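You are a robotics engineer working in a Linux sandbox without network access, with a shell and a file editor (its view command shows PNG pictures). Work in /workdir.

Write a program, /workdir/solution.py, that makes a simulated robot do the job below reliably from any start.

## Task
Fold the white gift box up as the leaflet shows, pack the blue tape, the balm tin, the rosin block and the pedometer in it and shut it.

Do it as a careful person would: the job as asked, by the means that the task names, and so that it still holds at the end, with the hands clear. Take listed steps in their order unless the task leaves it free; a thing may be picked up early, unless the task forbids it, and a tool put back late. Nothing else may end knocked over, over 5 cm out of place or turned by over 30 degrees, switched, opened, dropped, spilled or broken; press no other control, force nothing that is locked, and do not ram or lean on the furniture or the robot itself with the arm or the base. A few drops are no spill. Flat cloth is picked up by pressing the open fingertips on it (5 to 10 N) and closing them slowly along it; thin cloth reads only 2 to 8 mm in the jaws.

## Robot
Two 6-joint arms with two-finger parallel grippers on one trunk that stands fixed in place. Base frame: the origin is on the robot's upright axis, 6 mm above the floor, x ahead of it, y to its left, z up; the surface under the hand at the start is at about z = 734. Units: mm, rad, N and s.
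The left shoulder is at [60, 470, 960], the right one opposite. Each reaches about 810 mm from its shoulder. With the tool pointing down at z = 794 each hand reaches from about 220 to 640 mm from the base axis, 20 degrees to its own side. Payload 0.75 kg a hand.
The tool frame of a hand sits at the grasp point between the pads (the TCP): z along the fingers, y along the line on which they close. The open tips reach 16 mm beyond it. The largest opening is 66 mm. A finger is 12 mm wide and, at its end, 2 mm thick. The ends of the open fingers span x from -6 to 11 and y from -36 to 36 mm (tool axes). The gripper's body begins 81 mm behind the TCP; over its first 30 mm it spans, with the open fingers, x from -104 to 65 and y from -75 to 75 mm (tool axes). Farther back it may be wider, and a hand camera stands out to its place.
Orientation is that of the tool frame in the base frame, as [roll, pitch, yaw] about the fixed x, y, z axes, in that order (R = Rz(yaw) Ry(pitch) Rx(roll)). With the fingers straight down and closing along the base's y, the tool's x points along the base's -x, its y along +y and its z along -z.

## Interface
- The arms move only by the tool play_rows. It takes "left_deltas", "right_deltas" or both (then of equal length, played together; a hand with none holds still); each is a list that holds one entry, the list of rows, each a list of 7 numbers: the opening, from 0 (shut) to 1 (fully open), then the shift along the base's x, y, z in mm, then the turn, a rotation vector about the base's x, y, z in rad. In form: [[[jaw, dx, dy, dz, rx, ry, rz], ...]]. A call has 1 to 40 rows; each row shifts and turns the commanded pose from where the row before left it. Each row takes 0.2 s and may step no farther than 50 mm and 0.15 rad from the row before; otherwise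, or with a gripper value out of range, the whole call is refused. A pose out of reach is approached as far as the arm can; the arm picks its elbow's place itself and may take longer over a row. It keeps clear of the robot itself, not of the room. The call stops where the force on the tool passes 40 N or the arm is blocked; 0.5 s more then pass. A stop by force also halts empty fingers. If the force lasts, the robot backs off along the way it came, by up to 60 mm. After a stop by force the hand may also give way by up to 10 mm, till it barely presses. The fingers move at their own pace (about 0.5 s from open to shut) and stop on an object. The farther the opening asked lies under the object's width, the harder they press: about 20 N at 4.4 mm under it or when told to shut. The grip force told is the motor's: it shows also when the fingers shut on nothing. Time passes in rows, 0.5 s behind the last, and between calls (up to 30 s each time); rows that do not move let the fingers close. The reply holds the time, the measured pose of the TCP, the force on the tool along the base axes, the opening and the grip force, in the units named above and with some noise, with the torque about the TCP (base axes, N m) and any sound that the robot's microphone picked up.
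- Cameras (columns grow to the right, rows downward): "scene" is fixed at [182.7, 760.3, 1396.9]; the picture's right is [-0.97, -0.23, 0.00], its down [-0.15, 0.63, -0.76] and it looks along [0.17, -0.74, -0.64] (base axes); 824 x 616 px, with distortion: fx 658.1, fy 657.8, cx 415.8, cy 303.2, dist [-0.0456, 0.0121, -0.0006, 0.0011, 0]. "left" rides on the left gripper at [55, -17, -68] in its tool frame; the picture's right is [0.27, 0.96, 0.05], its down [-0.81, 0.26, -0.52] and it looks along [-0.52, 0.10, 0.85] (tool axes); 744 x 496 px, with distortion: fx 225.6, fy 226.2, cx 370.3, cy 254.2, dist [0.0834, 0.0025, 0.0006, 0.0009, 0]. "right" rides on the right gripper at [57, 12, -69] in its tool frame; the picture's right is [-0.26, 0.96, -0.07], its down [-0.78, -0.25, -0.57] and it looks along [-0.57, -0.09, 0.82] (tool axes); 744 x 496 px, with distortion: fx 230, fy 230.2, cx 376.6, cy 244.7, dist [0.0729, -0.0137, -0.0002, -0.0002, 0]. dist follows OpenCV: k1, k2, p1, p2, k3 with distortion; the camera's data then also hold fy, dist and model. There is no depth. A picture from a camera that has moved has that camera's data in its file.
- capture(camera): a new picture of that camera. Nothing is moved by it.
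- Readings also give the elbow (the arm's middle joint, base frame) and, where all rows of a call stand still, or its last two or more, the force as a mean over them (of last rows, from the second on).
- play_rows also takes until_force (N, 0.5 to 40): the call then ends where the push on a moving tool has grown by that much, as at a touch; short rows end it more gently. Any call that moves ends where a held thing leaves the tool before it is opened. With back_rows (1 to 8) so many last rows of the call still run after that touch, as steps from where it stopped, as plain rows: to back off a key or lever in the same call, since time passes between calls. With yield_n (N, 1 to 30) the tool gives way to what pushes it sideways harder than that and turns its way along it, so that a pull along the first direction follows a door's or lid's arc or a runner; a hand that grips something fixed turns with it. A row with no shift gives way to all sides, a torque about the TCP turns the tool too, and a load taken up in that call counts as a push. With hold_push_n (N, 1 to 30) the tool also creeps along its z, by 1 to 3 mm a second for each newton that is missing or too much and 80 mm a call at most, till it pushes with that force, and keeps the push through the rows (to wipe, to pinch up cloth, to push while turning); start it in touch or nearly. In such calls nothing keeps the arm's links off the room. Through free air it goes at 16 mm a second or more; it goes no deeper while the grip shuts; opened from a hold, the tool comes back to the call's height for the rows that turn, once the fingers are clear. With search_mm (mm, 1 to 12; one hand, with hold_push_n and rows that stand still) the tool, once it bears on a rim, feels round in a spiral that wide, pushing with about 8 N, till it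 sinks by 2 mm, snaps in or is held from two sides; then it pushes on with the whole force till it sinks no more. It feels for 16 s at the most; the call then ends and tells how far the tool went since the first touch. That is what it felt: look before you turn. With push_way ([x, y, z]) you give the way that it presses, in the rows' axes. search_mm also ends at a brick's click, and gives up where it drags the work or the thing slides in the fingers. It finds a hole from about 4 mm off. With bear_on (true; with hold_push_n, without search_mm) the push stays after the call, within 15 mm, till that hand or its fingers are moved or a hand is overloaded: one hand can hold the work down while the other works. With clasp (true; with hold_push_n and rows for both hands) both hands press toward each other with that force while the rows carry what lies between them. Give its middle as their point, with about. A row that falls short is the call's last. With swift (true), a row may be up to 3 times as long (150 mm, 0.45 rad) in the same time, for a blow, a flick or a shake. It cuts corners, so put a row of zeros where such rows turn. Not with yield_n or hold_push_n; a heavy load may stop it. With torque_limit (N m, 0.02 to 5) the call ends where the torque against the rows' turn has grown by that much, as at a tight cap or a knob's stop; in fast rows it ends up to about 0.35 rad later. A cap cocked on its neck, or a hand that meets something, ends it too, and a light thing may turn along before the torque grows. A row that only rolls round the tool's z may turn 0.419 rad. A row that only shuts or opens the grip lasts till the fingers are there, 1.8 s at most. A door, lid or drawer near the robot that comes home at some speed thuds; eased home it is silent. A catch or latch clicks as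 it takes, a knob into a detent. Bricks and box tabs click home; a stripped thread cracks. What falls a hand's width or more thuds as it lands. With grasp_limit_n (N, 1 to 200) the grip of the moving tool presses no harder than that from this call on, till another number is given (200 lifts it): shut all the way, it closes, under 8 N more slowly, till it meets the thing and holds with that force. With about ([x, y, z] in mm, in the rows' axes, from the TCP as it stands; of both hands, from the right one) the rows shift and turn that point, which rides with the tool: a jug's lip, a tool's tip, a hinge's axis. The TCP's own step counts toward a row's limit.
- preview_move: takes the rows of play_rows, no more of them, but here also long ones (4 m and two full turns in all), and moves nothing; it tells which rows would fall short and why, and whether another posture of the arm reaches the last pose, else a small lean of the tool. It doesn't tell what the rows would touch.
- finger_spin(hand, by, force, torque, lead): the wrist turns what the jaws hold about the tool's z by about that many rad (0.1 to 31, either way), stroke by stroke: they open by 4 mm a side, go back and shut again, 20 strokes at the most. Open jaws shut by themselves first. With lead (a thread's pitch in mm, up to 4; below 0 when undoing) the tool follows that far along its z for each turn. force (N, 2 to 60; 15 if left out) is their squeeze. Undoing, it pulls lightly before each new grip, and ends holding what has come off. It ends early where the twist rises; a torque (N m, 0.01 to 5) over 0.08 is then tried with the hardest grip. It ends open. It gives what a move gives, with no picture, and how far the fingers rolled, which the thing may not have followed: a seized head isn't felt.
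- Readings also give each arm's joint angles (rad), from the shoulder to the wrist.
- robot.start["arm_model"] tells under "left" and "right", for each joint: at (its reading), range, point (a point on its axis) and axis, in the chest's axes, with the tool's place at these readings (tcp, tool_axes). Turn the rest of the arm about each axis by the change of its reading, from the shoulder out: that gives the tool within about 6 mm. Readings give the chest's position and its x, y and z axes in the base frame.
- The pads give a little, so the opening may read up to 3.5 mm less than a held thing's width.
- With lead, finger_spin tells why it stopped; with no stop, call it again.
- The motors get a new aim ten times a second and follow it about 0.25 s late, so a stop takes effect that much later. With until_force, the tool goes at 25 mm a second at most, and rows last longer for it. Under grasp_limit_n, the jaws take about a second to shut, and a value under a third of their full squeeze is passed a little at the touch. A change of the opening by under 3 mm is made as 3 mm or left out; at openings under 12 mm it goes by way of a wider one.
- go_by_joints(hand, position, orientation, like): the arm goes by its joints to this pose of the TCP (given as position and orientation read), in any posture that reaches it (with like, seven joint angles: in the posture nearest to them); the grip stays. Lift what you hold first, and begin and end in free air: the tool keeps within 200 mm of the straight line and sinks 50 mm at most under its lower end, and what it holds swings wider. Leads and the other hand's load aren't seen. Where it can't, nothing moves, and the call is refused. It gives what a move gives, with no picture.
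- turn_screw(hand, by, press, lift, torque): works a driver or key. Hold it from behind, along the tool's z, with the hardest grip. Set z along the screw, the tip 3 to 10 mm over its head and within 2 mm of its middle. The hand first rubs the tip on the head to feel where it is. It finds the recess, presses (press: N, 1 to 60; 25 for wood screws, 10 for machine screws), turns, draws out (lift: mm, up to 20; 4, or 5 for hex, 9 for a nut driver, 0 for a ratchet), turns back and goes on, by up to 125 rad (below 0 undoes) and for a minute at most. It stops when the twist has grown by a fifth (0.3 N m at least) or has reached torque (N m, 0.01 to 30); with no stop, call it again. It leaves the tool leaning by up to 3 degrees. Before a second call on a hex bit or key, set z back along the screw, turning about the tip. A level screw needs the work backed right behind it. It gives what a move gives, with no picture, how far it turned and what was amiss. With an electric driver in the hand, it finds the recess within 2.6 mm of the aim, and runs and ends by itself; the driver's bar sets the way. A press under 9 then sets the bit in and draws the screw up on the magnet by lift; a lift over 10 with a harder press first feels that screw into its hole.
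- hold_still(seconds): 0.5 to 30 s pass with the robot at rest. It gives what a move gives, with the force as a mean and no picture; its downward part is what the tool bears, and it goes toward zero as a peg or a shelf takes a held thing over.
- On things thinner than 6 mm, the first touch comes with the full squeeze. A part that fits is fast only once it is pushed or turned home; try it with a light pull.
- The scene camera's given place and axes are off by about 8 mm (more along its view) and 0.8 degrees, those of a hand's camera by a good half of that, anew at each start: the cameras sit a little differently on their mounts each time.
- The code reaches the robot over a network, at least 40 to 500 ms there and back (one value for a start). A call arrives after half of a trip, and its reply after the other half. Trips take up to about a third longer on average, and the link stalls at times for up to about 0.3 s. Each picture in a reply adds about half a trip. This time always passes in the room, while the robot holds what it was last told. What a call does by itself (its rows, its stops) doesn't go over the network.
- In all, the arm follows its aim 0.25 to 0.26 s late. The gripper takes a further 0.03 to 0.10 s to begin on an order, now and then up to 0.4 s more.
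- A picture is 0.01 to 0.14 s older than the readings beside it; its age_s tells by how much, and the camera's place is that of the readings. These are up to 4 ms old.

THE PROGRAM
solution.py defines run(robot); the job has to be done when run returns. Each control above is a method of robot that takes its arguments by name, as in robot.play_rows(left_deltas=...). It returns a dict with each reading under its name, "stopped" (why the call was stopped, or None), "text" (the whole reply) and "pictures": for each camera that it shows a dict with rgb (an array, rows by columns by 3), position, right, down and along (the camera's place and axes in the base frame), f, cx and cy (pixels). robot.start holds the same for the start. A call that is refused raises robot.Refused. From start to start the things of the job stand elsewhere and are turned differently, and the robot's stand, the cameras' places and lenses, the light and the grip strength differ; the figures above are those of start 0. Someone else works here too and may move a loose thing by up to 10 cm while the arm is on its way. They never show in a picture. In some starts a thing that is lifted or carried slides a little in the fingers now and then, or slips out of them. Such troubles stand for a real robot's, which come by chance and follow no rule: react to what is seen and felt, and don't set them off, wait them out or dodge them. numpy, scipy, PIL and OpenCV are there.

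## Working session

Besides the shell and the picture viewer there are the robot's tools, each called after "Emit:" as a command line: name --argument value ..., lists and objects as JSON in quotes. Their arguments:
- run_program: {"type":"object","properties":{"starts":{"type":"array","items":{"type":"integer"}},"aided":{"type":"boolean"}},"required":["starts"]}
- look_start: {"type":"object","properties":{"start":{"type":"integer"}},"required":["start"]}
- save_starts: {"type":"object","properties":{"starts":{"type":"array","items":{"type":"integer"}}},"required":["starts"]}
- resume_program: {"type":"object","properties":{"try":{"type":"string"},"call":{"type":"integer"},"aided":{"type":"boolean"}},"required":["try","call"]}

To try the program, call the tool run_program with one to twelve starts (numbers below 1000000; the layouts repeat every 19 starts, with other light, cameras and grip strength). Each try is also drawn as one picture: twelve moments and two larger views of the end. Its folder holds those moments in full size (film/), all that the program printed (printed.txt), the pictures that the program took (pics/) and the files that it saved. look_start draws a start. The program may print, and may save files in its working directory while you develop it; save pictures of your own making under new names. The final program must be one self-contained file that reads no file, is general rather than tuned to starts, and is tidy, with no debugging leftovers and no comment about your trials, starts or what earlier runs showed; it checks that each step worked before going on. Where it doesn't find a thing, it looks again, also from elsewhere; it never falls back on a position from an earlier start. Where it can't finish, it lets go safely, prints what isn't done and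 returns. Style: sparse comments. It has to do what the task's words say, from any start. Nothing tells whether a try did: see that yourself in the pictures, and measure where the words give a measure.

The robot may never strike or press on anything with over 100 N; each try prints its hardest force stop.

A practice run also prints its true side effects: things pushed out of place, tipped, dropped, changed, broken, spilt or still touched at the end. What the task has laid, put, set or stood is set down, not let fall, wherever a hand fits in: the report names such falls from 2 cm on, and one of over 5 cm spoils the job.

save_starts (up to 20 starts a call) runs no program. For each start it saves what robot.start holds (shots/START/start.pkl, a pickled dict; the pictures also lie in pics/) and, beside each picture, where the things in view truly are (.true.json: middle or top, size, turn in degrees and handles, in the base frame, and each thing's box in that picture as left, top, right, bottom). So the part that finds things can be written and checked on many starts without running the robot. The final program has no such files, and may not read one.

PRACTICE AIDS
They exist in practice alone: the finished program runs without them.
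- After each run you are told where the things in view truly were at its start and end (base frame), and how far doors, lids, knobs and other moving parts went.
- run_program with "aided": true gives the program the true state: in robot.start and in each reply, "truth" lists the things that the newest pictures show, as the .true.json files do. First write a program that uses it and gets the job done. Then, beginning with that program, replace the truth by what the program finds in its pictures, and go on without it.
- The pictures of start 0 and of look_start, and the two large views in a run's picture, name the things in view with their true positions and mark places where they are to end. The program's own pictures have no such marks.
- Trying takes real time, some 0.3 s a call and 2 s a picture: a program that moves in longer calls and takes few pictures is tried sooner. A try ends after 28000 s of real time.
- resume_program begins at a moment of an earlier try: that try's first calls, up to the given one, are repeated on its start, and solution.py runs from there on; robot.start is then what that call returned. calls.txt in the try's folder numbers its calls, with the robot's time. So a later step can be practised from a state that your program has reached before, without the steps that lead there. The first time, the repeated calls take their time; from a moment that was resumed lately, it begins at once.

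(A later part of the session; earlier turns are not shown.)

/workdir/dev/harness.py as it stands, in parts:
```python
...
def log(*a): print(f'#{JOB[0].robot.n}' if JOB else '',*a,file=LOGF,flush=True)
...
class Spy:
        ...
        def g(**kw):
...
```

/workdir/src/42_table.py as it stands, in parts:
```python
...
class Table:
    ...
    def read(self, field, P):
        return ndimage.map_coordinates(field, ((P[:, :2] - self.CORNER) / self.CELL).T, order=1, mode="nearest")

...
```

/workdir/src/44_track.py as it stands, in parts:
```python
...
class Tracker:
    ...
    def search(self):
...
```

```bash
cd /workdir && cat dev/harness.py && grep -n "" runs/072_start42/log.txt | tail -60 | cut -c1-330
```

```text
import pickle, base64, zlib, io, traceback, time, sys
np.set_printoptions(precision=1,suppress=True,linewidth=200)
SHORT={'left side':'Ls','right side':'Rs','left front ear':'Lf','right front ear':'Rf','left back ear':'Lb','right back ear':'Rb','front':'F','top':'T','inner':'I','back':'B','lid':'lid','left wing':'Lw','right wing':'Rw','flap':'flap'}
LONG={'front wall':'front','wall top':'top','inner wall':'inner','back wall':'back','left lid wing':'left wing','right lid wing':'right wing','lid flap':'flap','':'floor'}
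MOCK='MOCK' in globals(); JOB=[]; DATA=[]; BRIEF=[]; LOGF=open('log.txt','w')
f0=lambda v:','.join(f'{x:.0f}' for x in v)
def log(*a): print(f'#{JOB[0].robot.n}' if JOB else '',*a,file=LOGF,flush=True)
def brief(s): BRIEF.append(s); log('>>',s)
def xyyaw(T): return f0([*T[:2,3],deg(heading(T))])
def show(b): return f'({xyyaw(b.place)}) '+' '.join(f'{s}={b.angles[n]:.0f}' for n,s in SHORT.items() if abs(b.angles[n])>1.5)
class Spy:
    def __init__(s,robot): s.r=robot; s.start=robot.start; s.Refused=robot.Refused; s.n=0; s.keys=set(robot.start)|{'taken'}; s.truth={}; s.raw=None
    def __getattr__(s,k):
        f=getattr(s.r,k)
        def g(**kw):
            s.n+=1
            try: r=f(**kw)
            except s.Refused as e: s.n-=1; log('   ',k,'refused',str(e)[:100]); raise
            if k=='capture': s.truth.update({t['name']:t for t in r.get('truth',[])}); s.raw=r['pictures'][kw['camera']]
            else: s.truth={}
            if k=='play_rows':
                j=JOB[0]; o=''
                for a in j.arms:
                    a.read(r)
                    if a.busy and j.box:
                        R=j.box.place; p=apply(inv(R),a.at[:3,3])
                        o+=f" {a.name[0]}({f0(p[:2])},{p[2]:.1f})e({f0(p-apply(inv(R),a.target[:3,3]))})w{a.width:.0f}F({f0(a.push@R[:3,:3])}){norm(r[a.name+'_wrist_force']):.0f}"
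                if o: log('      ',o)
            for l in r['text'].splitlines():
                if k!='capture' and l.split(':')[0] not in s.keys and 'allow a turn' not in l and 'stops so far' not in l and '_mean ' not in l: log('   [',l[:150],']')
            return r
        return g
class Pk(pickle.Pickler):
    def persistent_id(s,o):
        if isinstance(o,Spy): return 'spy'
        if isinstance(o,type) and o.__module__==Spy.__module__: return o.__name__
def true_box(job,names=()):
    """true box in the true frame"""
    spy=job.robot
    for more in (0,1):
        b=Box(np.eye(4),getattr(job,'tb',job.box).angles); got=[]; seen=set()
        for t in spy.truth.values():
            n=LONG.get(t['name'][15:],t['name'][15:])
            if t['name'].startswith('white gift box') and n in PANELS: b.angles[n]=t.get('now',0); seen.add(n); got+=[(n,t['centre'])]*(n not in ('lid','flap','left wing','right wing'))
        if more or (len(got)>3 and set(names)<=seen): break
        spy.capture(camera='scene')
    if len(got)<3: return None
    def mid(n):
        o=np.array(PANELS[n][3]); return np.r_[(o.min(0)+o.max(0))/2,0]-Y*1.5*(n=='inner')
    P=np.array([apply(b.frame(n),mid(n)) for n,_ in got]); Q=np.array([c for _,c in got]); p,q=P-P.mean(0),Q-Q.mean(0)
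    R=rot(Z*np.arctan2(np.cross(p,q)[:,2].sum(),(p*q)[:,:2].sum())); b.place=pose(R,Q.mean(0)-R@P.mean(0)); b.place[2,3]=job.box.place[2,3]
    b.seen=seen; job.tb=b; return b
def wrap(cls,name):
    def deco(f):
        old=getattr(cls,name); setattr(cls,name,lambda *a,**k:f(old,*a,**k))
    return deco
AIDED=lambda j:'truth' in j.robot.start or bool(j.robot.truth)
@wrap(Observer,'picture')
def _(old,j,arm=None):
    v=old(j,arm); v.raw={**j.robot.raw,'rgb':int(np.asarray(j.robot.raw['rgb']).sum())}; return v
@wrap(View,'calibrate')
def _(old,v,*a): v.cal=a; old(v,*a)
def tracked(old,j,views,names,kind,tr):
    if MOCK: return j.box
    t0=time.process_time(); est=None if OPT.get('truth')=='only' else old(); t0=time.process_time()-t0
    tb=true_box(j,names) if AIDED(j) else None
    if tb:
        if getattr(j,'regauge',True): j.gauge=j.box.place@inv(tb.place); j.regauge=False; log('gauge',j.box.place[:2,3]-tb.place[:2,3],deg(heading(j.gauge)).round(1))
        tb=Box(j.gauge@tb.place,{n:tb.angles[n] if n in tb.seen else (est or j.box).angles[n] for n in PANELS})
    DATA.append(dict(n=j.robot.n,kind=kind,prior=Box(j.box.place,j.box.angles).__dict__,names=list(names),true=tb and tb.__dict__.copy(),est=est and est.__dict__.copy(),views=[(v.raw,v.cal) for v in views]))
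    o=f'{kind} '+(show(tb or est) if tb or est else 'LOST')
    if tb and 'only'!=OPT.get('truth'):
        o+=' | LOST' if not est else f' | err {est.place[:2,3]-tb.place[:2,3]} {deg(heading(est.place)-heading(tb.place)):.1f} '+' '.join(f'{s}{est.angles[n]-tb.angles[n]:+.0f}' for n,s in SHORT.items() if abs(est.angles[n]-tb.angles[n])>2.5)
    log(o,'q',*getattr(tr,'q',''))
    return (tb or est or j.box) if OPT.get('truth') else est
@wrap(Tracker,'refine')
def _(old,t,*a):
    r=old(t,*a); t.q=r[1:]; return r
@wrap(Tracker,'search')
def _(old,t): return tracked(lambda:old(t),JOB[0],t.views,t.names,'see',t)
@wrap(Tracker,'follow')
def _(old,t): return tracked(lambda:old(t),JOB[0],t.views,(),'  glance',t)
if MOCK: Tracker.__init__=lambda t,v,tab,prior,names=():t.__dict__.update(views=v,names=names)
@wrap(Observer,'touch')
def _(old,j,arm):
    v=old(j,arm); j.regauge=True; log('calibrated',arm.name,j.survey.sound,abs(j.survey.misses).max().round(1),len(j.survey.sightings),arm.offset*1000,arm.mount[3:],f'z {j.survey.z:.1f} rms {np.sqrt(np.mean(j.survey.misses**2)):.2f}',np.array(j.survey.places)); return v
def why(j,os,cost):
    s=f'cost {cost:.2f}'
    for o in os:
        m=np.minimum(o.q-o.arm.limits[:,0],o.arm.limits[:,1]-o.q).min(0)
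        s+=f' | {o.arm.name[0]} j{m.argmin()} {m.min():.2f} room {j.room(o.balls):.0f} '+str([a for a in o.path.args if not isinstance(a,np.ndarray)]).replace(' ','')
    return s+(f' | apart {clearance(os[0].balls,os[1].balls):.0f}' if len(os)>1 else '')
@wrap(Planner,'choose')
def _(old,j,*lists,limit=4):
    os,cost=j.weigh(*lists); name=os[0].path.func.__qualname__.split('.')[1]
    if name!='watch' or cost>1.5: log('=====',name,why(j,os,cost))
    if name not in ('watch','touch'): BRIEF.append(name.split('_')[0][:5]+(f'({cost:.1f})' if cost>1.5 else ''))
    if cost>limit: raise Failed('no room')
    return os
@wrap(Job,'station')
def _(old,j,*a):
    t0=time.process_time(); r=old(j,*a); brief(f'[{xyyaw(r[0])} c{r[1]:.1f}]'); log(f'{time.process_time()-t0:.0f}s'); return r
@wrap(Planner,'let_go')
def _(old,j):
    e=sys.exc_info()[1]; brief(f'!#{j.robot.n} {str(e)[:75]}!'); log(' > '.join(f'{t.name}' for t in traceback.extract_tb(e.__traceback__))); old(j)
@wrap(Job,'observe')
def _(old,j,*a):
    if sys._getframe(2).f_code.co_name in ('fold','pack','shut'): checkpoint(j)
    old(j,*a)
@wrap(Good,'find')
def _(old,g,view,z):
    T=old(g,view,z); t=JOB[0].robot.truth.get(g.name); log('   ',g.name,T is not None and xyyaw(T),t and f0([*t['centre'],t['yaw'],t['tilt']])); return T
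@wrap(Observer,'find_tray')
def _(old,j):
    old(j); t=j.robot.truth.get('gift goods tray'); log('tray',xyyaw(j.tray),t and f0([*t['centre'],t['yaw']]))
def checkpoint(job):
    if MOCK: return
    with open(f'ck_{job.robot.n}.pkl','wb') as f:
        b=io.BytesIO(); Pk(b).dump((job,job.robot.n)); f.write(zlib.compress(b.getvalue()))
Table.__getstate__=lambda t:{**t.__dict__,'to_edge':t.to_edge.round().astype('f4'),'to_things':np.minimum(t.to_things,80).round().astype('f4')}
def run(robot):
    spy=Spy(robot)
    if STATE:
        class Up(pickle.Unpickler):
            def persistent_load(s,k): return spy if k=='spy' else globals()[k]
        job,spy.n=Up(io.BytesIO(zlib.decompress(base64.b64decode(STATE)))).load()
    else: job=Job(spy); job.stage='find_blank'
    JOB.append(job); stages=list(Job.STAGES)
    try:
        if 'exp' in OPT: globals()[OPT['exp']](job)
        for job.stage in stages[stages.index(job.stage):stages.index(OPT.get('to',stages[-1]))+1]:
            log('########',job.stage); getattr(job,job.stage)()
        for a in job.arms: job.park(a)
        brief('DONE')
    except Exception as e:
        brief(f'FAIL #{spy.n} '+'>'.join(f'{t.name}:{t.lineno}' for t in traceback.extract_tb(e.__traceback__)[1:] if t.name not in ('_','<lambda>'))+' '+repr(e)[:100])
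    print(' '.join(BRIEF)[-900:]); pickle.dump(DATA,open('data.pkl','wb'))
483:#747         l(1,64,63.4)e(1,-2,8)w46F(2,-7,-14)16 r(-0,-76,139.8)e(-0,-1,-1)w0F(-1,0,1)8
484:#748         l(1,65,63.4)e(1,-2,8)w46F(2,-7,-14)16 r(-1,-54,114.5)e(-1,3,2)w0F(0,3,-1)14
485:#749         l(1,64,64.0)e(1,-3,9)w47F(2,-11,-14)17 r(-2,-61,95.6)e(-2,3,2)w0F(0,2,-1)5
486:#750         l(2,60,64.9)e(2,-5,16)w50F(2,-14,-21)28 r(-2,-65,75.6)e(-2,3,2)w0F(1,2,-1)5
487:#751         l(3,57,64.8)e(3,-7,22)w50F(3,-18,-27)35 r(-2,-68,56.7)e(-2,3,3)w0F(1,3,-1)8
488:#752         l(3,55,65.5)e(3,-9,22)w51F(2,-10,-24)30 r(-1,-101,71.3)e(-1,-1,-1)w0F(1,1,-0)17
489:#753         l(4,55,67.0)e(4,-9,32)w53F(6,-28,-49)7 r(-1,-101,71.4)e(-1,-1,-1)w0F(1,2,-1)4
490:#753    [ stopped in row 5 (left hand): the force on the tool passed its limit at 54 N (the readings are from after the stop); the commanded pose is now the mea ]
491:#753 >> !#753 a move was cut short (stopped in row 5 (left hand): the force on the tool p!
492:#753 trial > shut > close_lid > work > move > play > send
493:#754         l(4,52,71.1)e(-0,-3,4)w65F(-1,7,-1)6 r(-1,-101,71.4)e(-0,0,0)w0F(-0,-0,0)4
494:#755         l(2,51,72.0)e(-1,-0,-4)w65F(-1,10,6)8 r(-1,-101,71.4)e(-0,0,0)w0F(-0,-0,0)4
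495:#757         r(-2,-101,70.9)e(-1,-0,-0)w0F(0,0,0)6
496:#758         r(-3,-102,72.1)e(-1,-1,-4)w0F(0,-1,2)16
497:#763 see (411,28,11) Ls=90 Rs=90 Lf=90 Rf=90 Lb=83 Rb=90 F=90 T=79 I=100 B=89 lid=94 Lw=88 Rw=88 flap=86 | err [2.3 0.8] 0.3 I-3 lid-8 q 678 169 748
498:#767 see (411,28,11) Ls=90 Rs=90 Lf=90 Rf=90 Lb=83 Rb=90 F=90 T=79 I=100 B=89 lid=94 Lw=88 Rw=88 flap=86 | err [2.1 0.9] 0.3 I-3 lid-8 q 663 165 752
499:#767 ===== closings cost 0.00 | l j4 0.26 room 98 [0,0] | r j1 0.37 room 58 [0,0,48] | apart 87
500:#769   glance (411,28,11) Ls=90 Rs=90 Lf=90 Rf=90 Lb=83 Rb=90 F=90 T=79 I=100 B=89 lid=94 Lw=88 Rw=88 flap=87 | err [ 1.2 -1.6] 0.1 Rs+3 I-3 lid-6 q 150 27 157
501:#770         r(-0,-99,42.5)e(-0,0,1)w0F(2,1,-1)13
502:#771         r(2,-90,43.5)e(2,-0,2)w0F(0,1,-1)13
503:#772         r(2,-90,43.6)e(2,-0,2)w0F(0,1,-2)14
504:#773         l(1,64,63.6)e(1,-3,8)w46F(2,-4,-12)18 r(2,-89,43.5)e(2,0,2)w0F(0,0,-1)14
505:#774         l(1,64,63.7)e(1,-3,8)w46F(1,-4,-12)14 r(2,-75,142.7)e(2,-0,2)w0F(-0,2,-1)7
506:#775         l(1,64,63.7)e(1,-3,8)w46F(1,-4,-12)15 r(-1,-53,114.4)e(-1,4,2)w0F(0,1,-1)14
507:#776         l(1,63,64.3)e(1,-3,9)w47F(1,-7,-13)17 r(-1,-60,96.6)e(-1,4,3)w0F(0,2,-1)5
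508:#777         l(2,59,65.0)e(2,-6,16)w50F(2,-9,-19)30 r(-2,-64,76.1)e(-2,5,2)w0F(1,1,-0)4
509:#778         l(3,56,65.8)e(3,-8,23)w52F(3,-13,-25)34 r(1,-66,59.2)e(1,5,5)w0F(-1,-0,-2)4
510:#779         l(3,56,65.7)e(3,-9,23)w51F(3,-12,-24)33 r(-1,-101,72.3)e(-1,-1,0)w0F(0,0,-1)16
511:#780         l(4,55,67.0)e(4,-9,32)w53F(6,-26,-48)8 r(-1,-101,72.4)e(-1,-1,0)w0F(-0,0,-1)4
512:#780    [ stopped in row 5 (left hand): the force on the tool passed its limit at 49 N (the readings are from after the stop); the commanded pose is now the mea ]
513:#780 >> !#780 a move was cut short (stopped in row 5 (left hand): the force on the tool p!
514:#780 trial > shut > close_lid > work > move > play > send
515:#781         l(4,53,70.4)e(-0,-2,3)w64F(1,-1,-3)9 r(-1,-101,72.4)e(0,0,0)w0F(0,0,0)3
516:#782         l(3,53,71.6)e(-0,0,-4)w65F(-1,5,5)7 r(-1,-101,72.4)e(0,0,0)w0F(0,0,0)2
517:#784         r(-1,-101,72.4)e(-0,0,0)w0F(0,-0,-0)3
518:#785         r(-2,-102,72.6)e(-2,-1,-5)w0F(1,0,2)16
519:#790 see (418,24,11) Ls=90 Rs=90 Lf=90 Rf=90 Lb=83 Rb=89 F=90 T=79 I=100 B=88 lid=94 Lw=88 Rw=88 flap=86 | err [2.  1.5] 0.3 I-3 lid-8 q 660 173 741
520:#794 see (418,24,11) Ls=90 Rs=90 Lf=90 Rf=90 Lb=83 Rb=89 F=90 T=79 I=100 B=88 lid=94 Lw=88 Rw=88 flap=86 | err [2.2 1.3] 0.3 Rb-3 I-3 lid-8 q 640 168 733
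521:#794 ===== closings cost 0.00 | l j4 0.28 room 98 [0,0] | r j1 0.36 room 58 [0,0,48] | apart 87
522:#796   glance (418,24,11) Ls=90 Rs=90 Lf=90 Rf=90 Lb=83 Rb=89 F=90 T=79 I=100 B=88 lid=94 Lw=88 Rw=88 flap=86 | err [ 0.4 -1.7] 0.3 Rs+3 Rb-3 I-3 lid-6 q 133 27 146
523:#797         r(0,-99,42.4)e(0,-0,0)w0F(1,1,-1)5
524:#798         r(0,-90,42.5)e(0,-0,0)w0F(-0,0,-1)13
525:#799         r(0,-90,42.5)e(0,-0,0)w0F(-0,0,-1)12
526:#800         l(1,65,63.9)e(1,-1,8)w47F(2,-10,-14)19 r(1,-90,42.2)e(1,-1,0)w0F(-1,0,-0)13
527:#801         l(2,65,63.9)e(2,-1,8)w47F(1,-8,-14)14 r(-0,-74,143.5)e(-0,-1,-0)w0F(0,0,-0)8
528:#802         l(2,65,63.9)e(2,-1,8)w47F(1,-8,-14)15 r(-0,-52,117.1)e(-0,4,2)w0F(-0,-0,-1)15
529:#803         l(1,64,64.7)e(1,-2,9)w48F(2,-11,-14)8 r(-2,-59,96.7)e(-2,5,1)w0F(0,-0,-0)5
530:#804         l(2,60,64.8)e(2,-5,16)w49F(2,-10,-19)30 r(-1,-64,76.1)e(-1,4,1)w0F(0,1,0)5
531:#805         l(3,57,65.5)e(3,-8,22)w50F(3,-13,-25)35 r(0,-67,56.5)e(0,4,3)w0F(-1,1,-0)6
532:#806         l(4,56,65.3)e(4,-8,22)w50F(3,-13,-24)33 r(-1,-101,70.5)e(-1,-1,-1)w0F(0,-1,0)16
533:#807         l(4,55,66.7)e(4,-9,32)w53F(6,-24,-46)7 r(-1,-101,70.7)e(-1,-1,-1)w0F(0,-1,-0)3
534:#807    [ stopped in row 5 (left hand): the force on the tool passed its limit at 42 N (the readings are from after the stop); the commanded pose is now the mea ]
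535:#807 >> !#807 a move was cut short (stopped in row 5 (left hand): the force on the tool p!
536:#807 trial > shut > close_lid > work > move > play > send
537:#808         l(4,53,71.2)e(-0,-2,4)w65F(0,2,-3)5 r(-1,-101,70.7)e(0,0,0)w0F(0,0,0)3
538:#809         l(3,54,70.9)e(-1,1,-5)w66F(-0,-0,4)9 r(-1,-101,70.7)e(0,0,0)w0F(0,0,0)4
539:#811         r(-1,-101,70.7)e(0,-0,0)w0F(-0,-0,0)3
540:#812         r(-2,-102,72.1)e(-1,-1,-4)w0F(1,1,2)17
541:#817 see (427,15,10) Ls=90 Rs=90 Lf=90 Rf=90 Lb=83 Rb=89 F=90 T=79 I=100 B=87 lid=92 Lw=88 Rw=88 flap=88 | err [1.9 1.1] 0.4 Rb-3 I-3 lid-5 q 606 151 703
542:#817 >> FAIL #817 shut:1932 Failed('the lid would not stay shut')
```

```bash
cd /workdir && grep -n "see \|>>\|########" runs/072_start42/log.txt | tail -22 | cut -c1-260; echo; grep -n "see \|>>\|########" runs/072_start48/log.txt | tail -9 | cut -c1-260; echo; for r in runs/07[02]_start*; do echo $r $(grep "see " $r/log.txt | tail -1 | sed 's/.*B=/B=/' | cut -c1-150); done; cat src/44_track.py
```

```text
367:#593 see (376,26,21) Ls=90 Rs=90 Lf=90 Rf=90 Lb=86 Rb=88 F=90 T=79 I=100 B=25 lid=11 Lw=88 Rw=88 flap=70 | err [2.6 0.3] 0.4 T+3 I-3 q 623 356 703
368:#593 ######## pack
374:#602 see (376,26,21) Ls=90 Rs=90 Lf=90 Rf=90 Lb=86 Rb=88 F=90 T=79 I=100 B=24 lid=11 Lw=88 Rw=88 flap=70 | err [2.5 0.3] 0.4 T+3 I-3 q 614 355 687
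394:#627 see (376,26,21) Ls=90 Rs=90 Lf=90 Rf=90 Lb=86 Rb=88 F=90 T=79 I=100 B=23 lid=11 Lw=88 Rw=88 flap=70 | err [2.5 0.3] 0.4 T+3 I-3 q 621 359 698
414:#653 see (374,27,20) Ls=90 Rs=90 Lf=90 Rf=90 Lb=84 Rb=88 F=90 T=79 I=100 B=22 lid=11 Lw=88 Rw=88 flap=70 | err [2.9 0.6] 0.2 T+3 I-3 q 616 366 693
429:#675 see (374,27,20) Ls=90 Rs=90 Lf=90 Rf=90 Lb=83 Rb=88 F=90 T=79 I=100 B=22 lid=11 Lw=88 Rw=88 flap=70 | err [2.5 0.8] 0.2 T+3 I-3 q 591 373 669
442:#690 ######## return_tray
443:#690 ######## shut
444:#695 see (374,27,20) Ls=90 Rs=90 Lf=90 Rf=90 Lb=82 Rb=89 F=90 T=79 I=100 B=22 lid=11 Lw=88 Rw=88 flap=70 | err [2.6 0.7] 0.2 T+3 I-3 q 621 382 696
445:#695 >> [407,28,12 c0.6]
455:#709 see (403,30,12) Ls=90 Rs=90 Lf=90 Rf=90 Lb=82 Rb=88 F=90 T=79 I=100 B=21 lid=11 Lw=88 Rw=88 flap=70 | err [2.6 0.5] 0.2 T+3 I-3 q 586 370 694
475:#736 see (403,26,11) Ls=89 Rs=89 Lf=90 Rf=90 Lb=90 Rb=90 F=90 T=79 I=100 B=90 lid=92 Lw=88 Rw=88 flap=88 | err [1.9 1.1] 0.3 Lb-7 I-3 lid-7 q 679 172 768
476:#740 see (403,26,11) Ls=89 Rs=89 Lf=90 Rf=90 Lb=90 Rb=88 F=90 T=79 I=100 B=90 lid=92 Lw=88 Rw=88 flap=88 | err [2.1 1. ] 0.3 Lb-7 I-3 lid-7 q 693 170 766
491:#753 >> !#753 a move was cut short (stopped in row 5 (left hand): the force on the tool p!
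497:#763 see (411,28,11) Ls=90 Rs=90 Lf=90 Rf=90 Lb=83 Rb=90 F=90 T=79 I=100 B=89 lid=94 Lw=88 Rw=88 flap=86 | err [2.3 0.8] 0.3 I-3 lid-8 q 678 169 748
498:#767 see (411,28,11) Ls=90 Rs=90 Lf=90 Rf=90 Lb=83 Rb=90 F=90 T=79 I=100 B=89 lid=94 Lw=88 Rw=88 flap=86 | err [2.1 0.9] 0.3 I-3 lid-8 q 663 165 752
513:#780 >> !#780 a move was cut short (stopped in row 5 (left hand): the force on the tool p!
519:#790 see (418,24,11) Ls=90 Rs=90 Lf=90 Rf=90 Lb=83 Rb=89 F=90 T=79 I=100 B=88 lid=94 Lw=88 Rw=88 flap=86 | err [2.  1.5] 0.3 I-3 lid-8 q 660 173 741
520:#794 see (418,24,11) Ls=90 Rs=90 Lf=90 Rf=90 Lb=83 Rb=89 F=90 T=79 I=100 B=88 lid=94 Lw=88 Rw=88 flap=86 | err [2.2 1.3] 0.3 Rb-3 I-3 lid-8 q 640 168 733
535:#807 >> !#807 a move was cut short (stopped in row 5 (left hand): the force on the tool p!
541:#817 see (427,15,10) Ls=90 Rs=90 Lf=90 Rf=90 Lb=83 Rb=89 F=90 T=79 I=100 B=87 lid=92 Lw=88 Rw=88 flap=88 | err [1.9 1.1] 0.4 Rb-3 I-3 lid-5 q 606 151 703
542:#817 >> FAIL #817 shut:1932 Failed('the lid would not stay shut')

479:#749 see (412,1,19) Ls=90 Rs=89 Lf=90 Rf=90 Lb=85 Rb=89 F=90 T=79 I=100 B=27 lid=10 Lw=89 Rw=89 flap=70 | err [1.6 3.4] 0.3 I-3 q 533 368 567
480:#749 >> [414,135,19 c0.1]
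491:#764 see (412,130,19) Ls=90 Rs=89 Lf=90 Rf=90 Lb=85 Rb=87 F=90 T=79 I=100 B=26 lid=10 Lw=89 Rw=89 flap=70 | err [0.4 3.4] 0.5 I-3 q 579 371 613
504:#779 ######## shut
505:#784 see (412,130,19) Ls=90 Rs=89 Lf=90 Rf=90 Lb=85 Rb=87 F=90 T=79 I=100 B=26 lid=10 Lw=89 Rw=89 flap=70 | err [0.4 3.3] 0.5 I-3 q 553 363 583
527:#813 see (413,126,18) Ls=90 Rs=90 Lf=90 Rf=90 Lb=85 Rb=88 F=90 T=79 I=100 B=51 lid=45 Lw=89 Rw=89 flap=70 | err [1.1 3.4] 0.3 I-3 q 525 207 544
528:#817 see (413,126,18) Ls=90 Rs=90 Lf=90 Rf=90 Lb=85 Rb=89 F=90 T=79 I=100 B=51 lid=45 Lw=89 Rw=89 flap=70 | err [1.4 3.4] -0.0 I-3 Rw+4 q 534 207 557
547:#842 see (413,126,18) Ls=90 Rs=91 Lf=90 Rf=90 Lb=85 Rb=89 F=90 T=79 I=100 B=88 lid=94 Lw=89 Rw=92 flap=86 | err [1.1 3.1] 0.1 I-3 lid-5 q 603 172 636
548:#844 >> DONE

runs/070_start19 B=88 lid=95 Lw=89 Rw=89 flap=85 | err [3.2 1.6] -0.0 lid-4 q 577 166 631
runs/070_start21 B=27 lid=12 Lw=89 Rw=88 flap=70 | err [ 0.6 -2.1] 0.1 q 618 321 708
runs/070_start22 B=53 lid=58 Lw=88 Rw=88 flap=-24 | err [2.9 2.3] -0.1 flap+35 q 429 177 489
runs/070_start23 B=24 lid=11 Lw=88 Rw=89 flap=70 | err [ 2.1 -0.2] 0.3 q 617 390 689
runs/070_start24 B=89 lid=94 Lw=89 Rw=88 flap=86 | err [2.5 1.4] 0.1 lid-3 q 575 169 638
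runs/070_start25 B=88 lid=95 Lw=88 Rw=88 flap=85 | err [3.6 1.2] 0.3 lid-4 q 690 175 768
runs/070_start26 B=88 lid=95 Lw=88 Rw=88 flap=85 | err [1.1 2.5] 0.2 Rb-3 T+3 lid-4 flap-15 q 608 130 641
runs/070_start28 B=88 lid=95 Lw=89 Rw=89 flap=85 | err [1.8 1.2] -0.0 Lb-6 I-3 lid-4 q 542 180 591
runs/070_start32 B=88 lid=95 Lw=89 Rw=88 flap=85 | err [ 1.6 -0.8] 0.2 lid-4 q 632 151 695
runs/070_start33 B=89 lid=93 Lw=89 Rw=88 flap=87 | err [-0.2 0.5] -0.0 lid-5 q 464 175 527
runs/070_start34 B=24 lid=10 Rw=89 flap=70 | err [3.4 2.7] 0.4 I-3 Lw+80 q 561 334 611
runs/070_start36 B=88 lid=95 Lw=88 Rw=88 flap=85 | err [3.8 0.8] 0.4 Rb-3 T-5 I+4 lid-4 q 595 166 674
runs/072_start39 B=88 lid=95 Lw=90 Rw=89 flap=85 | err [1.4 1. ] 0.0 Lb-4 lid-4 q 629 170 674
runs/072_start40 B=25 lid=11 Lw=88 Rw=88 flap=70 | err [ 4.9 -0.1] 0.4 q 602 376 685
runs/072_start41 B=88 lid=95 Lw=89 Rw=90 flap=85 | err [0.5 0.8] 0.0 Lb-5 I-4 lid-4 q 714 171 774
runs/072_start42 B=87 lid=92 Lw=88 Rw=88 flap=88 | err [1.9 1.1] 0.4 Rb-3 I-3 lid-5 q 606 151 703
runs/072_start44 B=88 lid=95 Lw=89 Rw=89 flap=85 | err [ 3.3 -0.6] 0.1 lid-3 q 577 178 664
runs/072_start46 B=25 lid=10 Lw=90 Rw=88 flap=71 | err [ 1.8 -0.2] 0.7 T+3 I-3 q 640 396 719
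runs/072_start48 B=88 lid=94 Lw=89 Rw=92 flap=86 | err [1.1 3.1] 0.1 I-3 lid-5 q 603 172 636
runs/072_start49 #504 see (347,87,9) Ls=88 Rs=86 Lf=84 Rf=87 Lb=-15 Rb=-11 F=41 T=56 I=60 | err [1.4 0. ] 0.2 T+4 q 682 222 706
runs/072_start50 B=88 lid=95 Lw=90 Rw=89 flap=85 | err [ 0.7 -0.8] 0.1 I-3 lid-5 flap-115 q 589 175 711
runs/072_start53 B=26 lid=11 Lw=90 Rw=88 flap=71 | err [1.6 0.2] 0.3 q 517 305 529
runs/072_start54 B=89 lid=93 Lw=89 Rw=89 flap=87 | err [ 3. -0.6] 0.3 Lb-4 T+3 I-3 lid-4 q 584 167 646
runs/072_start56 B=88 lid=95 Lw=89 Rw=90 flap=85 | err [5.2 3.6] 0.4 I-3 lid-4 q 434 156 494


# ---------------------------------------------------------------- tracking the box

def panel_edges():
    """Points around every panel, the ways along and out of it there, its number, and which lie on cut edges."""
    outlines = [np.insert(np.array(panel[3], float), 2, 0, 1) for panel in PANELS.values()]
    parts = [edge_points(zip(outline, np.roll(outline, -1, 0)), 4) for outline in outlines]
    P, along = map(np.vstack, zip(*parts))
    number = np.repeat(np.arange(len(parts)), [len(points) for points, _ in parts])
    return P, along, np.cross(along, Z), number, cKDTree(BLANK[0]).query(P)[0] < 2.5


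*EDGES, PANEL_OF, CUT = panel_edges()
# The score needed to believe an unexpected angle. Wings and flap are often seen against the cluttered room.
PROOF = {name: 400 if parent == "lid" else 80 for name, (parent, *_) in PANELS.items()}
Match = namedtuple("Match", "camera cut found points normals pixels expected")


def edge_frames(box):
    return np.array([box.frame(name) for name in PANELS])[PANEL_OF]


def render(view, frames):
    """The box's mask, its outline's points on the panels, and which cut edges face the camera."""
    P, _, outward = EDGES
    rays = unit(P + np.einsum("nji,nj->ni", frames[:, :3, :3], frames[:, :3, 3] - view.eye))
    facing = -(rays * outward).sum(1)
    outline = P + np.outer(np.sign(facing * rays[:, 2]), Z * CARD / 2)
    uv, mask = np.int32(view.pixels(apply(frames, outline)) * 8), np.zeros(view.light.shape, np.uint8)
    for number in range(len(PANELS)):
        cv2.fillPoly(mask, [uv[PANEL_OF == number]], 1, shift=3)
    return mask, outline, CUT & (facing > 0.3)


class Tracker:
    """Fits the folding box to pictures, by its outline against the table and by the brown of its cut edges."""

    def __init__(self, views, table, prior, names=()):
        self.views, self.prior, self.names = views, prior, names
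        for view in views:
            warmth = cv2.GaussianBlur((view.colour[..., 0] - view.colour[..., 2]) / (view.light + 40), (0, 0), 0.8)
            view.brown = cv2.morphologyEx(warmth, cv2.MORPH_TOPHAT, np.ones((9, 9))) * (view.light > 50) * 30
            view.lines = cv2.GaussianBlur(np.clip(view.brown - 0.5, 0, 1), (0, 0), 1)
            view.card = (view.white & table.shows_in(view)).astype(np.float32) - view.table

    def score(self, box):
        frames = edge_frames(box)
        total = -sum(min(abs(box.angles[name] - self.prior.angles[name]) / 27, 1) * PROOF[name] for name in PANELS)
        for view in self.views:
            mask, _, brown = render(view, frames)
            uv = view.pixels(apply(frames[brown], EDGES[0][brown]))
            uv = uv[np.unique(np.round(uv / 2) @ (1, 1j), return_index=True)[1]]
            total += cv2.mean(view.card, mask)[0] * cv2.countNonZero(mask) + 15 * np.nansum(sample(view.lines, uv))
        return total

    def climb(self, box, steps):
        moves = np.vstack([np.zeros(3), np.eye(3), -np.eye(3)])
        for step in steps:
            box = max((Box(box.place @ level(x, y, 0, yaw / 200), box.angles) for x, y, yaw in step * moves), key=self.score)
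        return box

    def sweep(self, box):
        """Try each named crease at all its angles, and the lid's two creases together."""
        trials = [[{"top": t, name: t} if name == "inner" else {name: t}
                   for t in range({"ear": -60, "flap": -30}.get(name.split()[-1], 0), 112, 3)]
                  for name in self.names if name != "top"]
        if "lid" in self.names:
            trials.insert(0, [{"back": back, "lid": lid} for back, lid in product(range(0, 91, 10), repeat=2)])
        for changes in trials:
            box = max((box.folded(**change) for change in [{}, *changes]), key=self.score)
        return box

    def search(self):
        for steps in ((8, 8, 4, 4, 4, 2, 2, 2), np.repeat((32, 16, 8, 4, 2), 5)):
            box = self.prior
            for _ in range(2):
                box = self.sweep(self.climb(box, steps))
            box, outline, _, expected = self.refine(box, (6, 4, 3))
            if outline >= max(150, 0.8 * (expected - 20)):
                return box

    def follow(self):
        box, outline, cuts, expected = self.refine(self.prior, (16, 10, 6, 4, 3))
        return box if outline + cuts / 3 >= 0.5 * (expected - 20) else None

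    def matches(self, camera, frames, reach):
        view = self.views[camera]
        mask, outline, brown = render(view, frames)
        M, k = inv(view.camera) @ frames, np.arange(-reach - 1, reach + 1.01, 0.5)
        for cut, P in enumerate((outline, EDGES[0])):
            uv, n = edge_normals(view, apply(M, P), *(apply(M, P + way) - apply(M, P) for way in EDGES[1:]))
            line = uv[:, None] + n[:, None] * k[:, None]
            if cut:
                shows, strength = brown, sample(view.brown, line)[:, 2:-2]
            else:
                green, beyond = sample(view.green, line), sample(view.card, line[:, 2:-2] + 2.5 * n[:, None])
                strength = (green[:, 4:] - green[:, :-4]) * (green[:, :-4] < 0.6) * (beyond < -0.5) * 5
                shows = (sample(mask, uv + 2.5 * n) == 0) & (sample(view.light, line).min(1) > 45) & (abs(beyond[:, -1]) > 0.5)
            found, at, best = peaks(np.nan_to_num(strength), k[2:-2])
            found &= shows & (best > 1)
            yield Match(camera, cut, found, P[found], n[found], (uv + n * at[:, None])[found], shows.sum())

    def refine(self, box, reaches):
        """Fit place and angles. Also counts the outline and cut points that agree, and the outline points in view."""
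        def posed(x):
            return Box(box.place @ level(*x[:2], 0, x[2]), {name: box.angles[name] + d for name, d in zip(PANELS, x[3:])})

        def misses(x):
            frames, flaws = edge_frames(posed(x)), x[3 + len(PANELS):].reshape(-1, 7)
            for match in matches:
                view, flaw = self.views[match.camera], flaws[match.camera]
                uv = view.project(apply(twist(flaw) @ inv(view.camera) @ frames[match.found], match.points))
                yield ((uv - match.pixels) * match.normals).sum(1) + flaw[6] * (not match.cut)

        spread = np.r_[1, 1, 0.004, [2 if name in self.names else 0.5 for name in PANELS],
                       np.tile([0.0012] * 3 + [0.3] * 3 + [0.1], len(self.views))]
        x = np.zeros(len(spread))
        for reach in reaches:
            matches = [m for camera in range(len(self.views)) for m in self.matches(camera, edge_frames(posed(x)), reach)]
            x, *_ = solve(lambda x: np.concatenate(list(misses(x))), x, spread, max(reach / 5, 0.8), 2)
        agree = [(abs(r) < 1.5).sum() for r in misses(x)]
        return posed(x), sum(agree[::2]), sum(agree[1::2]), sum(match.expected for match in matches[::2])
```

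```bash
cd /workdir && cat src/30_box.py; cat dev/trv.py dev/trk.py
```

```text
# ---------------------------------------------------------------- the box

# Box frame: origin in the middle of the floor panel, y toward the lid. Outlines are given for x > 0.
CARD = 3.0
HALF_OUTLINE = [
    (0, -187.3), (27.2, -187.3), (29.2, -190.4), (60.4, -190.4), (62.4, -187.3), (75.9, -187.3), (78.8, -141.5),
    (78.8, -134.5), (84.6, -134.5), (84.6, -143.2), (117.8, -143.2), (127.8, -122.7), (127.8, -83), (129.6, -83),
    (129.6, 83), (127.8, 83), (127.8, 118.8), (117.6, 138.9), (84.7, 138.9), (84.7, 135), (77.7, 135),
    (77.7, 140.9), (86.3, 143.1), (97.6, 151.7), (108.2, 167.8), (117.1, 184.7), (117.1, 275.8), (78, 291.2),
    (77.8, 298), (72.3, 298), (60.6, 337.7), (0, 337.7)]
HALF_SLOT = [(26.6, -82), (26.6, -77.8), (63, -77.8), (63, -82), (26.6, -82)]

# Panel: its parent, a point on its crease, the way it lies from there, and its outline.
PANELS = {"floor": (None, (0, 0), (0, 1), [(81.5, -86.6), (81.5, 86.6)]),
          "front": ("floor", (0, -86.6), (0, -1), [(83, -134.6), (83, -86.6)]),
          "top": ("front", (0, -134.6), (0, -1), [(78.8, -141.5), (78.8, -134.6)]),
          "inner": ("top", (0, -141.5), (0, -1), [(75.9, -187.3), (78.8, -141.5)]),
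          "back": ("floor", (0, 86.6), (0, 1), [(81.5, 86.6), (81.5, 134.4)]),
          "lid": ("back", (0, 134.4), (0, 1), [(77.6, 134.4), (77.6, 297.5)]),
          "flap": ("lid", (0, 297.5), (0, 1), [(72.3, 297.5), (60.6, 337.7)])}
for *_, half in PANELS.values():
    half += [(-x, y) for x, y in half[::-1]]
for hand, s in zip(HANDS, (-1, 1)):
    for name, parent, (x, y), (u, v), outline in (
            ("side", "floor", (81.5, 0), (1, 0), [(81.5, -83), (129.6, -83), (129.6, 83), (81.5, 83)]),
            ("front ear", hand + " side", (106, -83.1), (0, -1), [(84.6, -83)] + HALF_OUTLINE[9:13]),
            ("back ear", hand + " side", (106, 83.2), (0, 1), HALF_OUTLINE[15:19] + [(84.7, 83)]),
            ("wing", "lid", (77.6, 230), (1, 0), HALF_OUTLINE[21:28])):
        PANELS[f"{hand} {name}"] = parent, (s * x, y), (s * u, v), [(s * x, y) for x, y in outline[::s]]


def grid(outline):
    outline = np.array(outline, float)
    rim = np.vstack([np.linspace(a, b, int(norm(b - a) / 14) + 2) for a, b in zip(outline, np.roll(outline, 1, 0))])
    rings = np.linspace(0, 1, int(np.ptp(outline, axis=0).min() / 30) + 2)[1:]
    return np.insert(np.vstack([rim.mean(0) + (rim - rim.mean(0)) * k for k in rings]), 2, 0, 1)


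GRIDS = {name: grid(panel[3]) for name, panel in PANELS.items()}


def crease(name):
    """Frame on a panel's crease in the flat blank: x points away from the panel, z up."""
    _, point, way, _ = PANELS[name]
    return level(*point, 0, np.arctan2(-way[1], -way[0]))


class Box:
    """Where the box is and how far each crease is folded, in degrees."""

    def __init__(self, place, angles=None):
        self.place = place
        self.angles = dict(angles or dict.fromkeys(PANELS, 0.0))

    def frame(self, name):
        """Takes a panel's points from the flat blank to where they are now."""
        parent, point, way, _ = PANELS[name]
        if parent is None:
            return self.place
        return self.frame(parent) @ turn(vec(*point, 0), (way[1], -way[0], 0), self.angles[name])

    def folded(self, **angles):
        return Box(self.place, {**self.angles, **angles})

    def crease(self, name):
        return self.frame(PANELS[name][0]) @ crease(name)

    def balls(self, names=PANELS):
        P = np.vstack([apply(self.frame(name), GRIDS[name]) for name in names])
        return np.c_[P, np.full(len(P), 3.0)]


def blank_edges():
    lines = [np.insert(np.array(line, float), 2, CARD / 2, 1) for line in (HALF_OUTLINE, HALF_SLOT)]
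    lines += [line[::-1] * [-1, 1, 1] for line in lines]
    P, along = edge_points([(a, b) for line in lines for a, b in zip(line, line[1:]) if norm(b - a) > 9], 2.5)
    return P, along, np.cross(along, Z)


BLANK = blank_edges()


def search_blank(view, camera, z, yaws, near=None):
    """The place on the plane at height z where the picture's edges best match the flat blank."""
    cell, half = 4.0, 90
    xs, ys = np.meshgrid(np.arange(0, 900, cell), np.arange(-700, 900, cell), indexing="ij")
    top = sample(view.red, view.project(apply(inv(camera), np.stack([xs, ys, xs * 0 + z], -1))))
    top = np.log(np.where(top > 40, top, np.nan))
    slope = np.nan_to_num(np.stack(np.gradient(top), -1))
    slope = cv2.GaussianBlur((slope / np.hypot(norm(slope), 0.12)[..., None]).astype(np.float32), (0, 0), 2)
    slope = cv2.copyMakeBorder(slope, half, half, half, half, cv2.BORDER_CONSTANT)
    allowed = True if near is None else np.hypot(xs - near[0], ys - near[1]) < 130
    best = []
    for yaw in yaws:
        R = rot(Z * yaw)
        shape = np.zeros((2 * half + 1, 2 * half + 1, 2), np.float32)
        i, j = np.round(BLANK[0] @ R.T / cell).astype(int).T[:2] + half
        np.add.at(shape, (i, j), -(BLANK[2] @ R.T)[:, :2])
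        score = cv2.matchTemplate(slope, shape, cv2.TM_CCORR) * allowed
        k = score.argmax()
        best.append((score.flat[k], xs.flat[k], ys.flat[k], z, yaw))
    return level(*max(best)[1:])


def fit_blank(view, T, reaches=(20, 14, 9, 6, 4, 3, 2)):
    """The flat blank's pose in the camera and the weights of that fit, or None where it does not match."""
    T, weights, ok = fit_edges(view, view.red, T, BLANK, reaches, vec(0.05, 0.05, 0.05, 20, 20, 20), darkest=35)
    if ok.sum() < 200:
        return None
    uv = view.project(apply(T, BLANK[0]))
    lit = sample(cv2.erode(view.red, np.ones((7, 7))), uv) > 45
    return (T, weights) if (ok & lit).sum() > 0.6 * lit.sum() else None

exec(open('/workdir/dev/lib.py').read().replace("exec(''.join(open(f).read() for","exec(''.join(open(f).read().replace('found &= shows & (best > 1)','found &= shows & (best > 1); view.dbg=getattr(view,\"dbg\",{}); view.dbg[cut]=(uv,shows,found,at); view.mask=mask') for"))
import sys
ims=[]
for run in sys.argv[2:]:
    run,*only=run.split(':'); tab=load_ck(glob.glob(f'/workdir/runs/{run}/ck_*')[0]).table
    for r in records(run):
        if str(r['n']) not in only: continue
        vs=rviews(r); T=Tracker(vs,tab,r['prior'],r['names']); e=T.search() if r['kind']=='see' else T.follow(); print(r['n'],e and show(e),'| true',r['true'] and show(r['true']),*T.q)
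        for v in vs:
            im=picture(v)
            for cut,(uv,shows,found,at) in v.dbg.items():
                for p,f,a in zip(uv[shows],found[shows],at[shows]): cv2.circle(im,np.int32(p.round()),1,((0,0,255),(255,0,255))[cut] if not f or abs(a)>1.5 else ((255,0,0),(0,200,0))[cut],-1)
            ims.append(im[:400,50:700])
sheet(ims,int(sys.argv[1]))
exec(open('/workdir/dev/lib.py').read())
import sys,time
kind=sys.argv[1]; tol=float(sys.argv[2]); E=[]
for run in sys.argv[3:]:
    run,*only=run.split(':'); tab=load_ck(glob.glob(f'/workdir/runs/{run}/ck_*')[0]).table
    for r in records(run):
        if r['kind']!=kind or (only and str(r['n']) not in only): continue
        vs=rviews(r); t0=time.process_time(); T=Tracker(vs,tab,r['prior'],r['names']); e=T.search() if kind=='see' else T.follow(); t0=time.process_time()-t0; tb=r['true'] or r['est']
        if not e or not tb: print(run,r['n'],'LOST',getattr(T,'q','')); continue
        d=np.r_[apply(inv(tb.place),e.place[:3,3])[:2],deg(heading(e.place)-heading(tb.place))]; E.append(np.r_[d,t0])
        a=' '.join(f'{s}{tb.angles[n]:.0f}{e.angles[n]-tb.angles[n]:+.0f}' for n,s in SHORT.items() if abs(e.angles[n]-tb.angles[n])>tol*2 and s not in 'TI' and kind=='see')
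        if a or abs(d*(1,1,3)).max()>tol or only: print(run[9:],r['n'],d,a,*getattr(T,'q',''))
        if only:
            for v in vs:
                im=picture(v,1.5); wire(im,v,tb,(0,0,255),1.5); wire(im,v,e,(255,0,0),1.5); globals().setdefault('ims',[]).append(im[:500,150:966])
print(len(E),'mean',np.mean(E,0),'sd',np.std(E,0))
if 'ims' in globals(): sheet(ims,2)
```

```bash
cd /workdir && python3 dev/trv.py 2 072_start42:736 072_start48:813 2>&1 | cut -c1-330; sed -n 506,527p runs/072_start48/log.txt | cut -c1-200
```

```text
736 Ls=90 Rs=91 Lf=90 Rf=90 Lb=82 Rb=88 F=89 T=81 I=97 B=90 lid=85 Lw=89 Rw=89 flap=87 | true Ls=89 Rs=89 Lf=90 Rf=90 Lb=90 Rb=90 F=90 T=79 I=100 B=90 lid=92 Lw=88 Rw=88 flap=88 679 172 768
813 Ls=90 Rs=90 Lf=90 Rf=90 Lb=85 Rb=89 F=89 T=81 I=97 B=51 lid=44 Lw=91 Rw=91 flap=71 | true Ls=90 Rs=90 Lf=90 Rf=90 Lb=85 Rb=88 F=90 T=79 I=100 B=51 lid=45 Lw=89 Rw=89 flap=70 525 207 544
#784 ===== closings cost 0.12 | l j2 0.19 room 28 [0,15] | r j1 0.22 room 52 [0,-15,48] | apart 113
#786   glance (411,130,19) Ls=90 Rs=89 Lf=90 Rf=90 Lb=85 Rb=89 F=90 T=79 I=100 B=26 lid=11 Lw=90 Rw=89 flap=70 | err [1.8 4. ] -0.1 I-3 q 88 67 89
#787         r(1,-100,44.9)e(1,-1,3)w0F(1,3,-2)18
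#788         r(2,-99,44.2)e(2,-0,2)w0F(-1,-1,-1)15
#789         r(1,-99,43.0)e(1,-0,1)w0F(-1,-1,-0)9
#790         r(-0,-99,40.9)e(-0,-0,-1)w0F(1,0,0)9
#791         r(1,-91,41.6)e(1,-1,-0)w0F(2,3,-1)19
#792         r(1,-90,41.5)e(1,-1,-1)w0F(2,2,-1)19
#793         r(1,-90,41.5)e(1,-1,-1)w0F(2,2,-1)18
#794         l(1,146,162.9)e(3,79,107)w0F(-34,-290,-215)11 r(1,-90,41.6)e(1,-0,-0)w0F(2,2,-1)18
#795         l(-1,68,54.8)e(1,1,-1)w48F(-1,-4,-4)9 r(1,-90,41.4)e(1,-1,-1)w0F(2,2,-1)18
#796         l(-1,68,53.0)e(1,1,-3)w48F(-0,0,-2)7 r(1,-90,41.4)e(1,-1,-1)w0F(2,2,-1)18
#797         l(-1,68,53.0)e(1,1,-3)w48F(-0,-0,-2)6 r(-1,-88,112.3)e(-1,1,-1)w0F(-1,-1,1)19
#798         l(-1,68,52.5)e(1,2,-3)w47F(-0,1,-1)6 r(3,-66,89.8)e(3,-1,2)w0F(2,6,-2)21
#799         l(-1,66,50.9)e(1,1,1)w50F(-2,-7,-7)16 r(2,-67,78.0)e(2,1,1)w0F(-1,2,-0)5
#800         l(-1,65,48.0)e(1,0,1)w51F(-2,-7,-7)18 r(1,-70,65.7)e(1,-0,0)w0F(1,4,-0)11
#801         l(-1,64,45.8)e(1,-0,2)w51F(-2,-7,-7)16 r(-0,-71,53.0)e(-0,-0,-1)w0F(1,5,-0)11
#802         l(-1,64,45.5)e(1,-1,2)w51F(-1,-5,-6)14 r(-2,-99,68.9)e(-2,1,-3)w0F(-1,-1,2)20
#803         l(-1,64,43.4)e(2,-0,8)w56F(-3,-12,-25)29 r(-2,-99,69.0)e(-2,1,-3)w0F(-1,-1,2)21
#805         l(0,63,43.0)e(3,-1,8)w56F(-3,-10,-23)28 r(1,-99,108.8)e(1,1,-3)w0F(0,-2,2)7
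#807         l(-2,64,116.4)e(-0,-0,1)w54F(-0,-2,-2)8
#813 see (413,126,18) Ls=90 Rs=90 Lf=90 Rf=90 Lb=85 Rb=88 F=90 T=79 I=100 B=51 lid=45 Lw=89 Rw=89 flap=70 | err [1.1 3.4] 0.3 I-3 q 525 207 544
```

View /workdir/tmp/a.png

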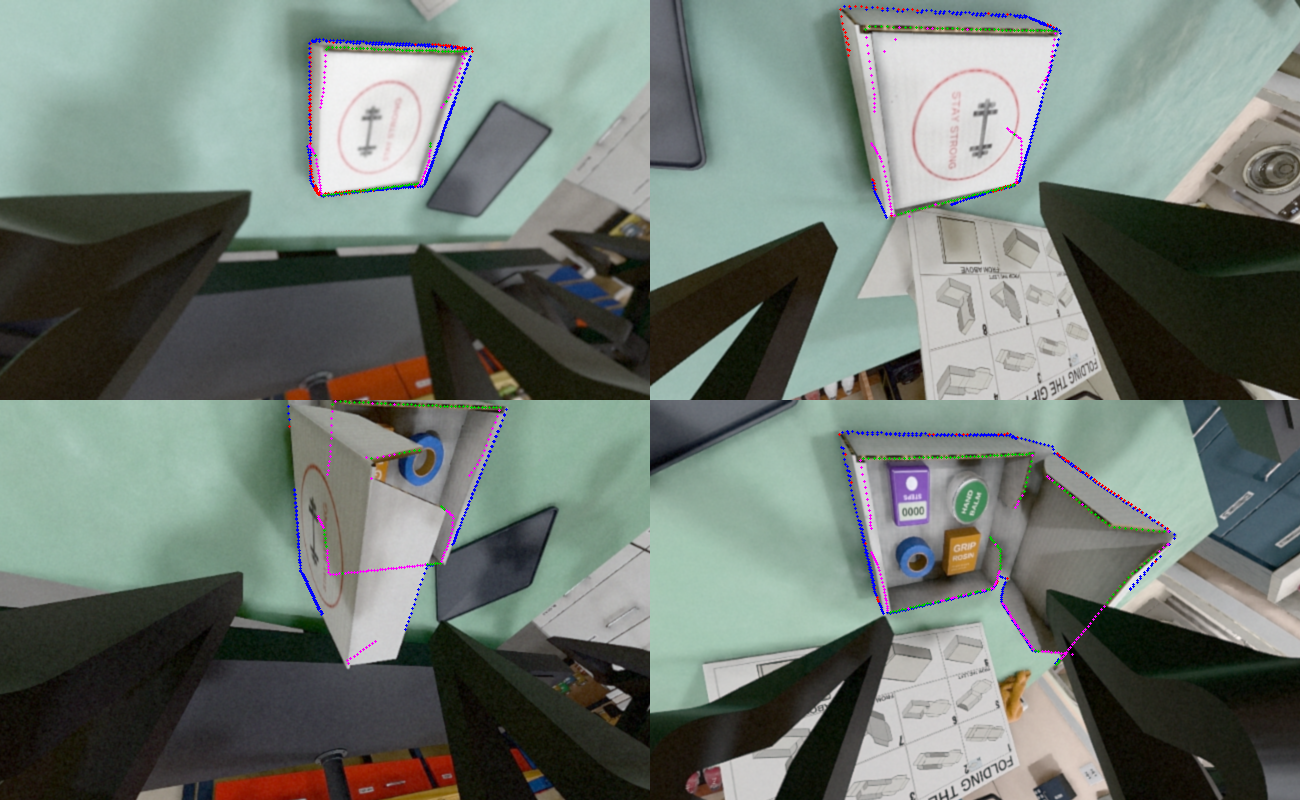

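```bash
cd /workdir && cat > tmp/s15.py <<'E'
import sys,glob,re
for r in sorted(glob.glob(f'/workdir/runs/{sys.argv[1]}*')):
    L=open(r+'/log.txt').read().splitlines()
    idx=[i for i,l in enumerate(L) if '===== closings' in l]
    for i in idx[:2]:
        out=[]
        for l in L[i:]:
            if ' see ' in l: res=re.search(r'B=\S+ lid=\S+',l); err=re.search(r'err (\[.*?\])',l); break
            if 'glance' in l: g=re.search(r'err (\[.*?\])',l)
            m=re.search(r'l\((\S+?),(\S+?),(\S+?)\)e.*?w(\d+).* r\((\S+?),(\S+?),(\S+?)\)e\((\S+?),(\S+?),(\S+?)\)',l)
            if m: out.append([float(x) for x in m.groups()])
        k=max(range(len(out)),key=lambda k:out[k][6])
        print(r[14:].replace('_start',':'),res and res[0],'g',g and g[1].replace(' ',',').replace(',,',','),'L',*[f'{o[1]:.0f},{o[2]:.0f}' for o in (out[k],out[k+2],out[k+4],out[min(k+6,len(out)-1)])],'R',*[f'{o[5]:.0f},{o[6]:.0f}({o[8]:.0f})' for o in out[k:k+5]])
E
python3 tmp/s15.py 07
```

```text
070:19 B=88 lid=95 g [2.3,2.1] L 68,53 65,49 64,43 67,32 R -90,114(-2) -67,90(-1) -69,77(-0) -69,68(1) -71,56(0)Traceback (most recent call last):
  File "/workdir/tmp/s15.py", line 13, in <module>
    print(r[14:].replace('_start',':'),res and res[0],'g',g and g[1].replace(' ',',').replace(',,',','),'L',*[f'{o[1]:.0f},{o[2]:.0f}' for o in (out[k],out[k+2],out[k+4],out[min(k+6,len(out)-1)])],'R',*[f'{o[5]:.0f},{o[6]:.0f}({o[8]:.0f})' for o in out[k:k+5]])
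                                                                                                                                                        ~~~^^^^^
IndexError: list index out of range
```

```bash
cd /workdir && sed -i 's/(out\[k\],out\[k+2\],out\[k+4\],out\[min(k+6,len(out)-1)\])/[out[min(k+d,len(out)-1)] for d in (0,2,5,7)]/; s/out\[k:k+5\]/out[k+1:k+6]/' tmp/s15.py && python3 tmp/s15.py 0[67][028] 2>&1 | cut -c1-170
```

```text
Traceback (most recent call last):
  File "/workdir/tmp/s15.py", line 3, in <module>
    L=open(r+'/log.txt').read().splitlines()
      ~~~~^^^^^^^^^^^^^^
FileNotFoundError: [Errno 2] No such file or directory: '/workdir/runs/060_start15/log.txt'
```

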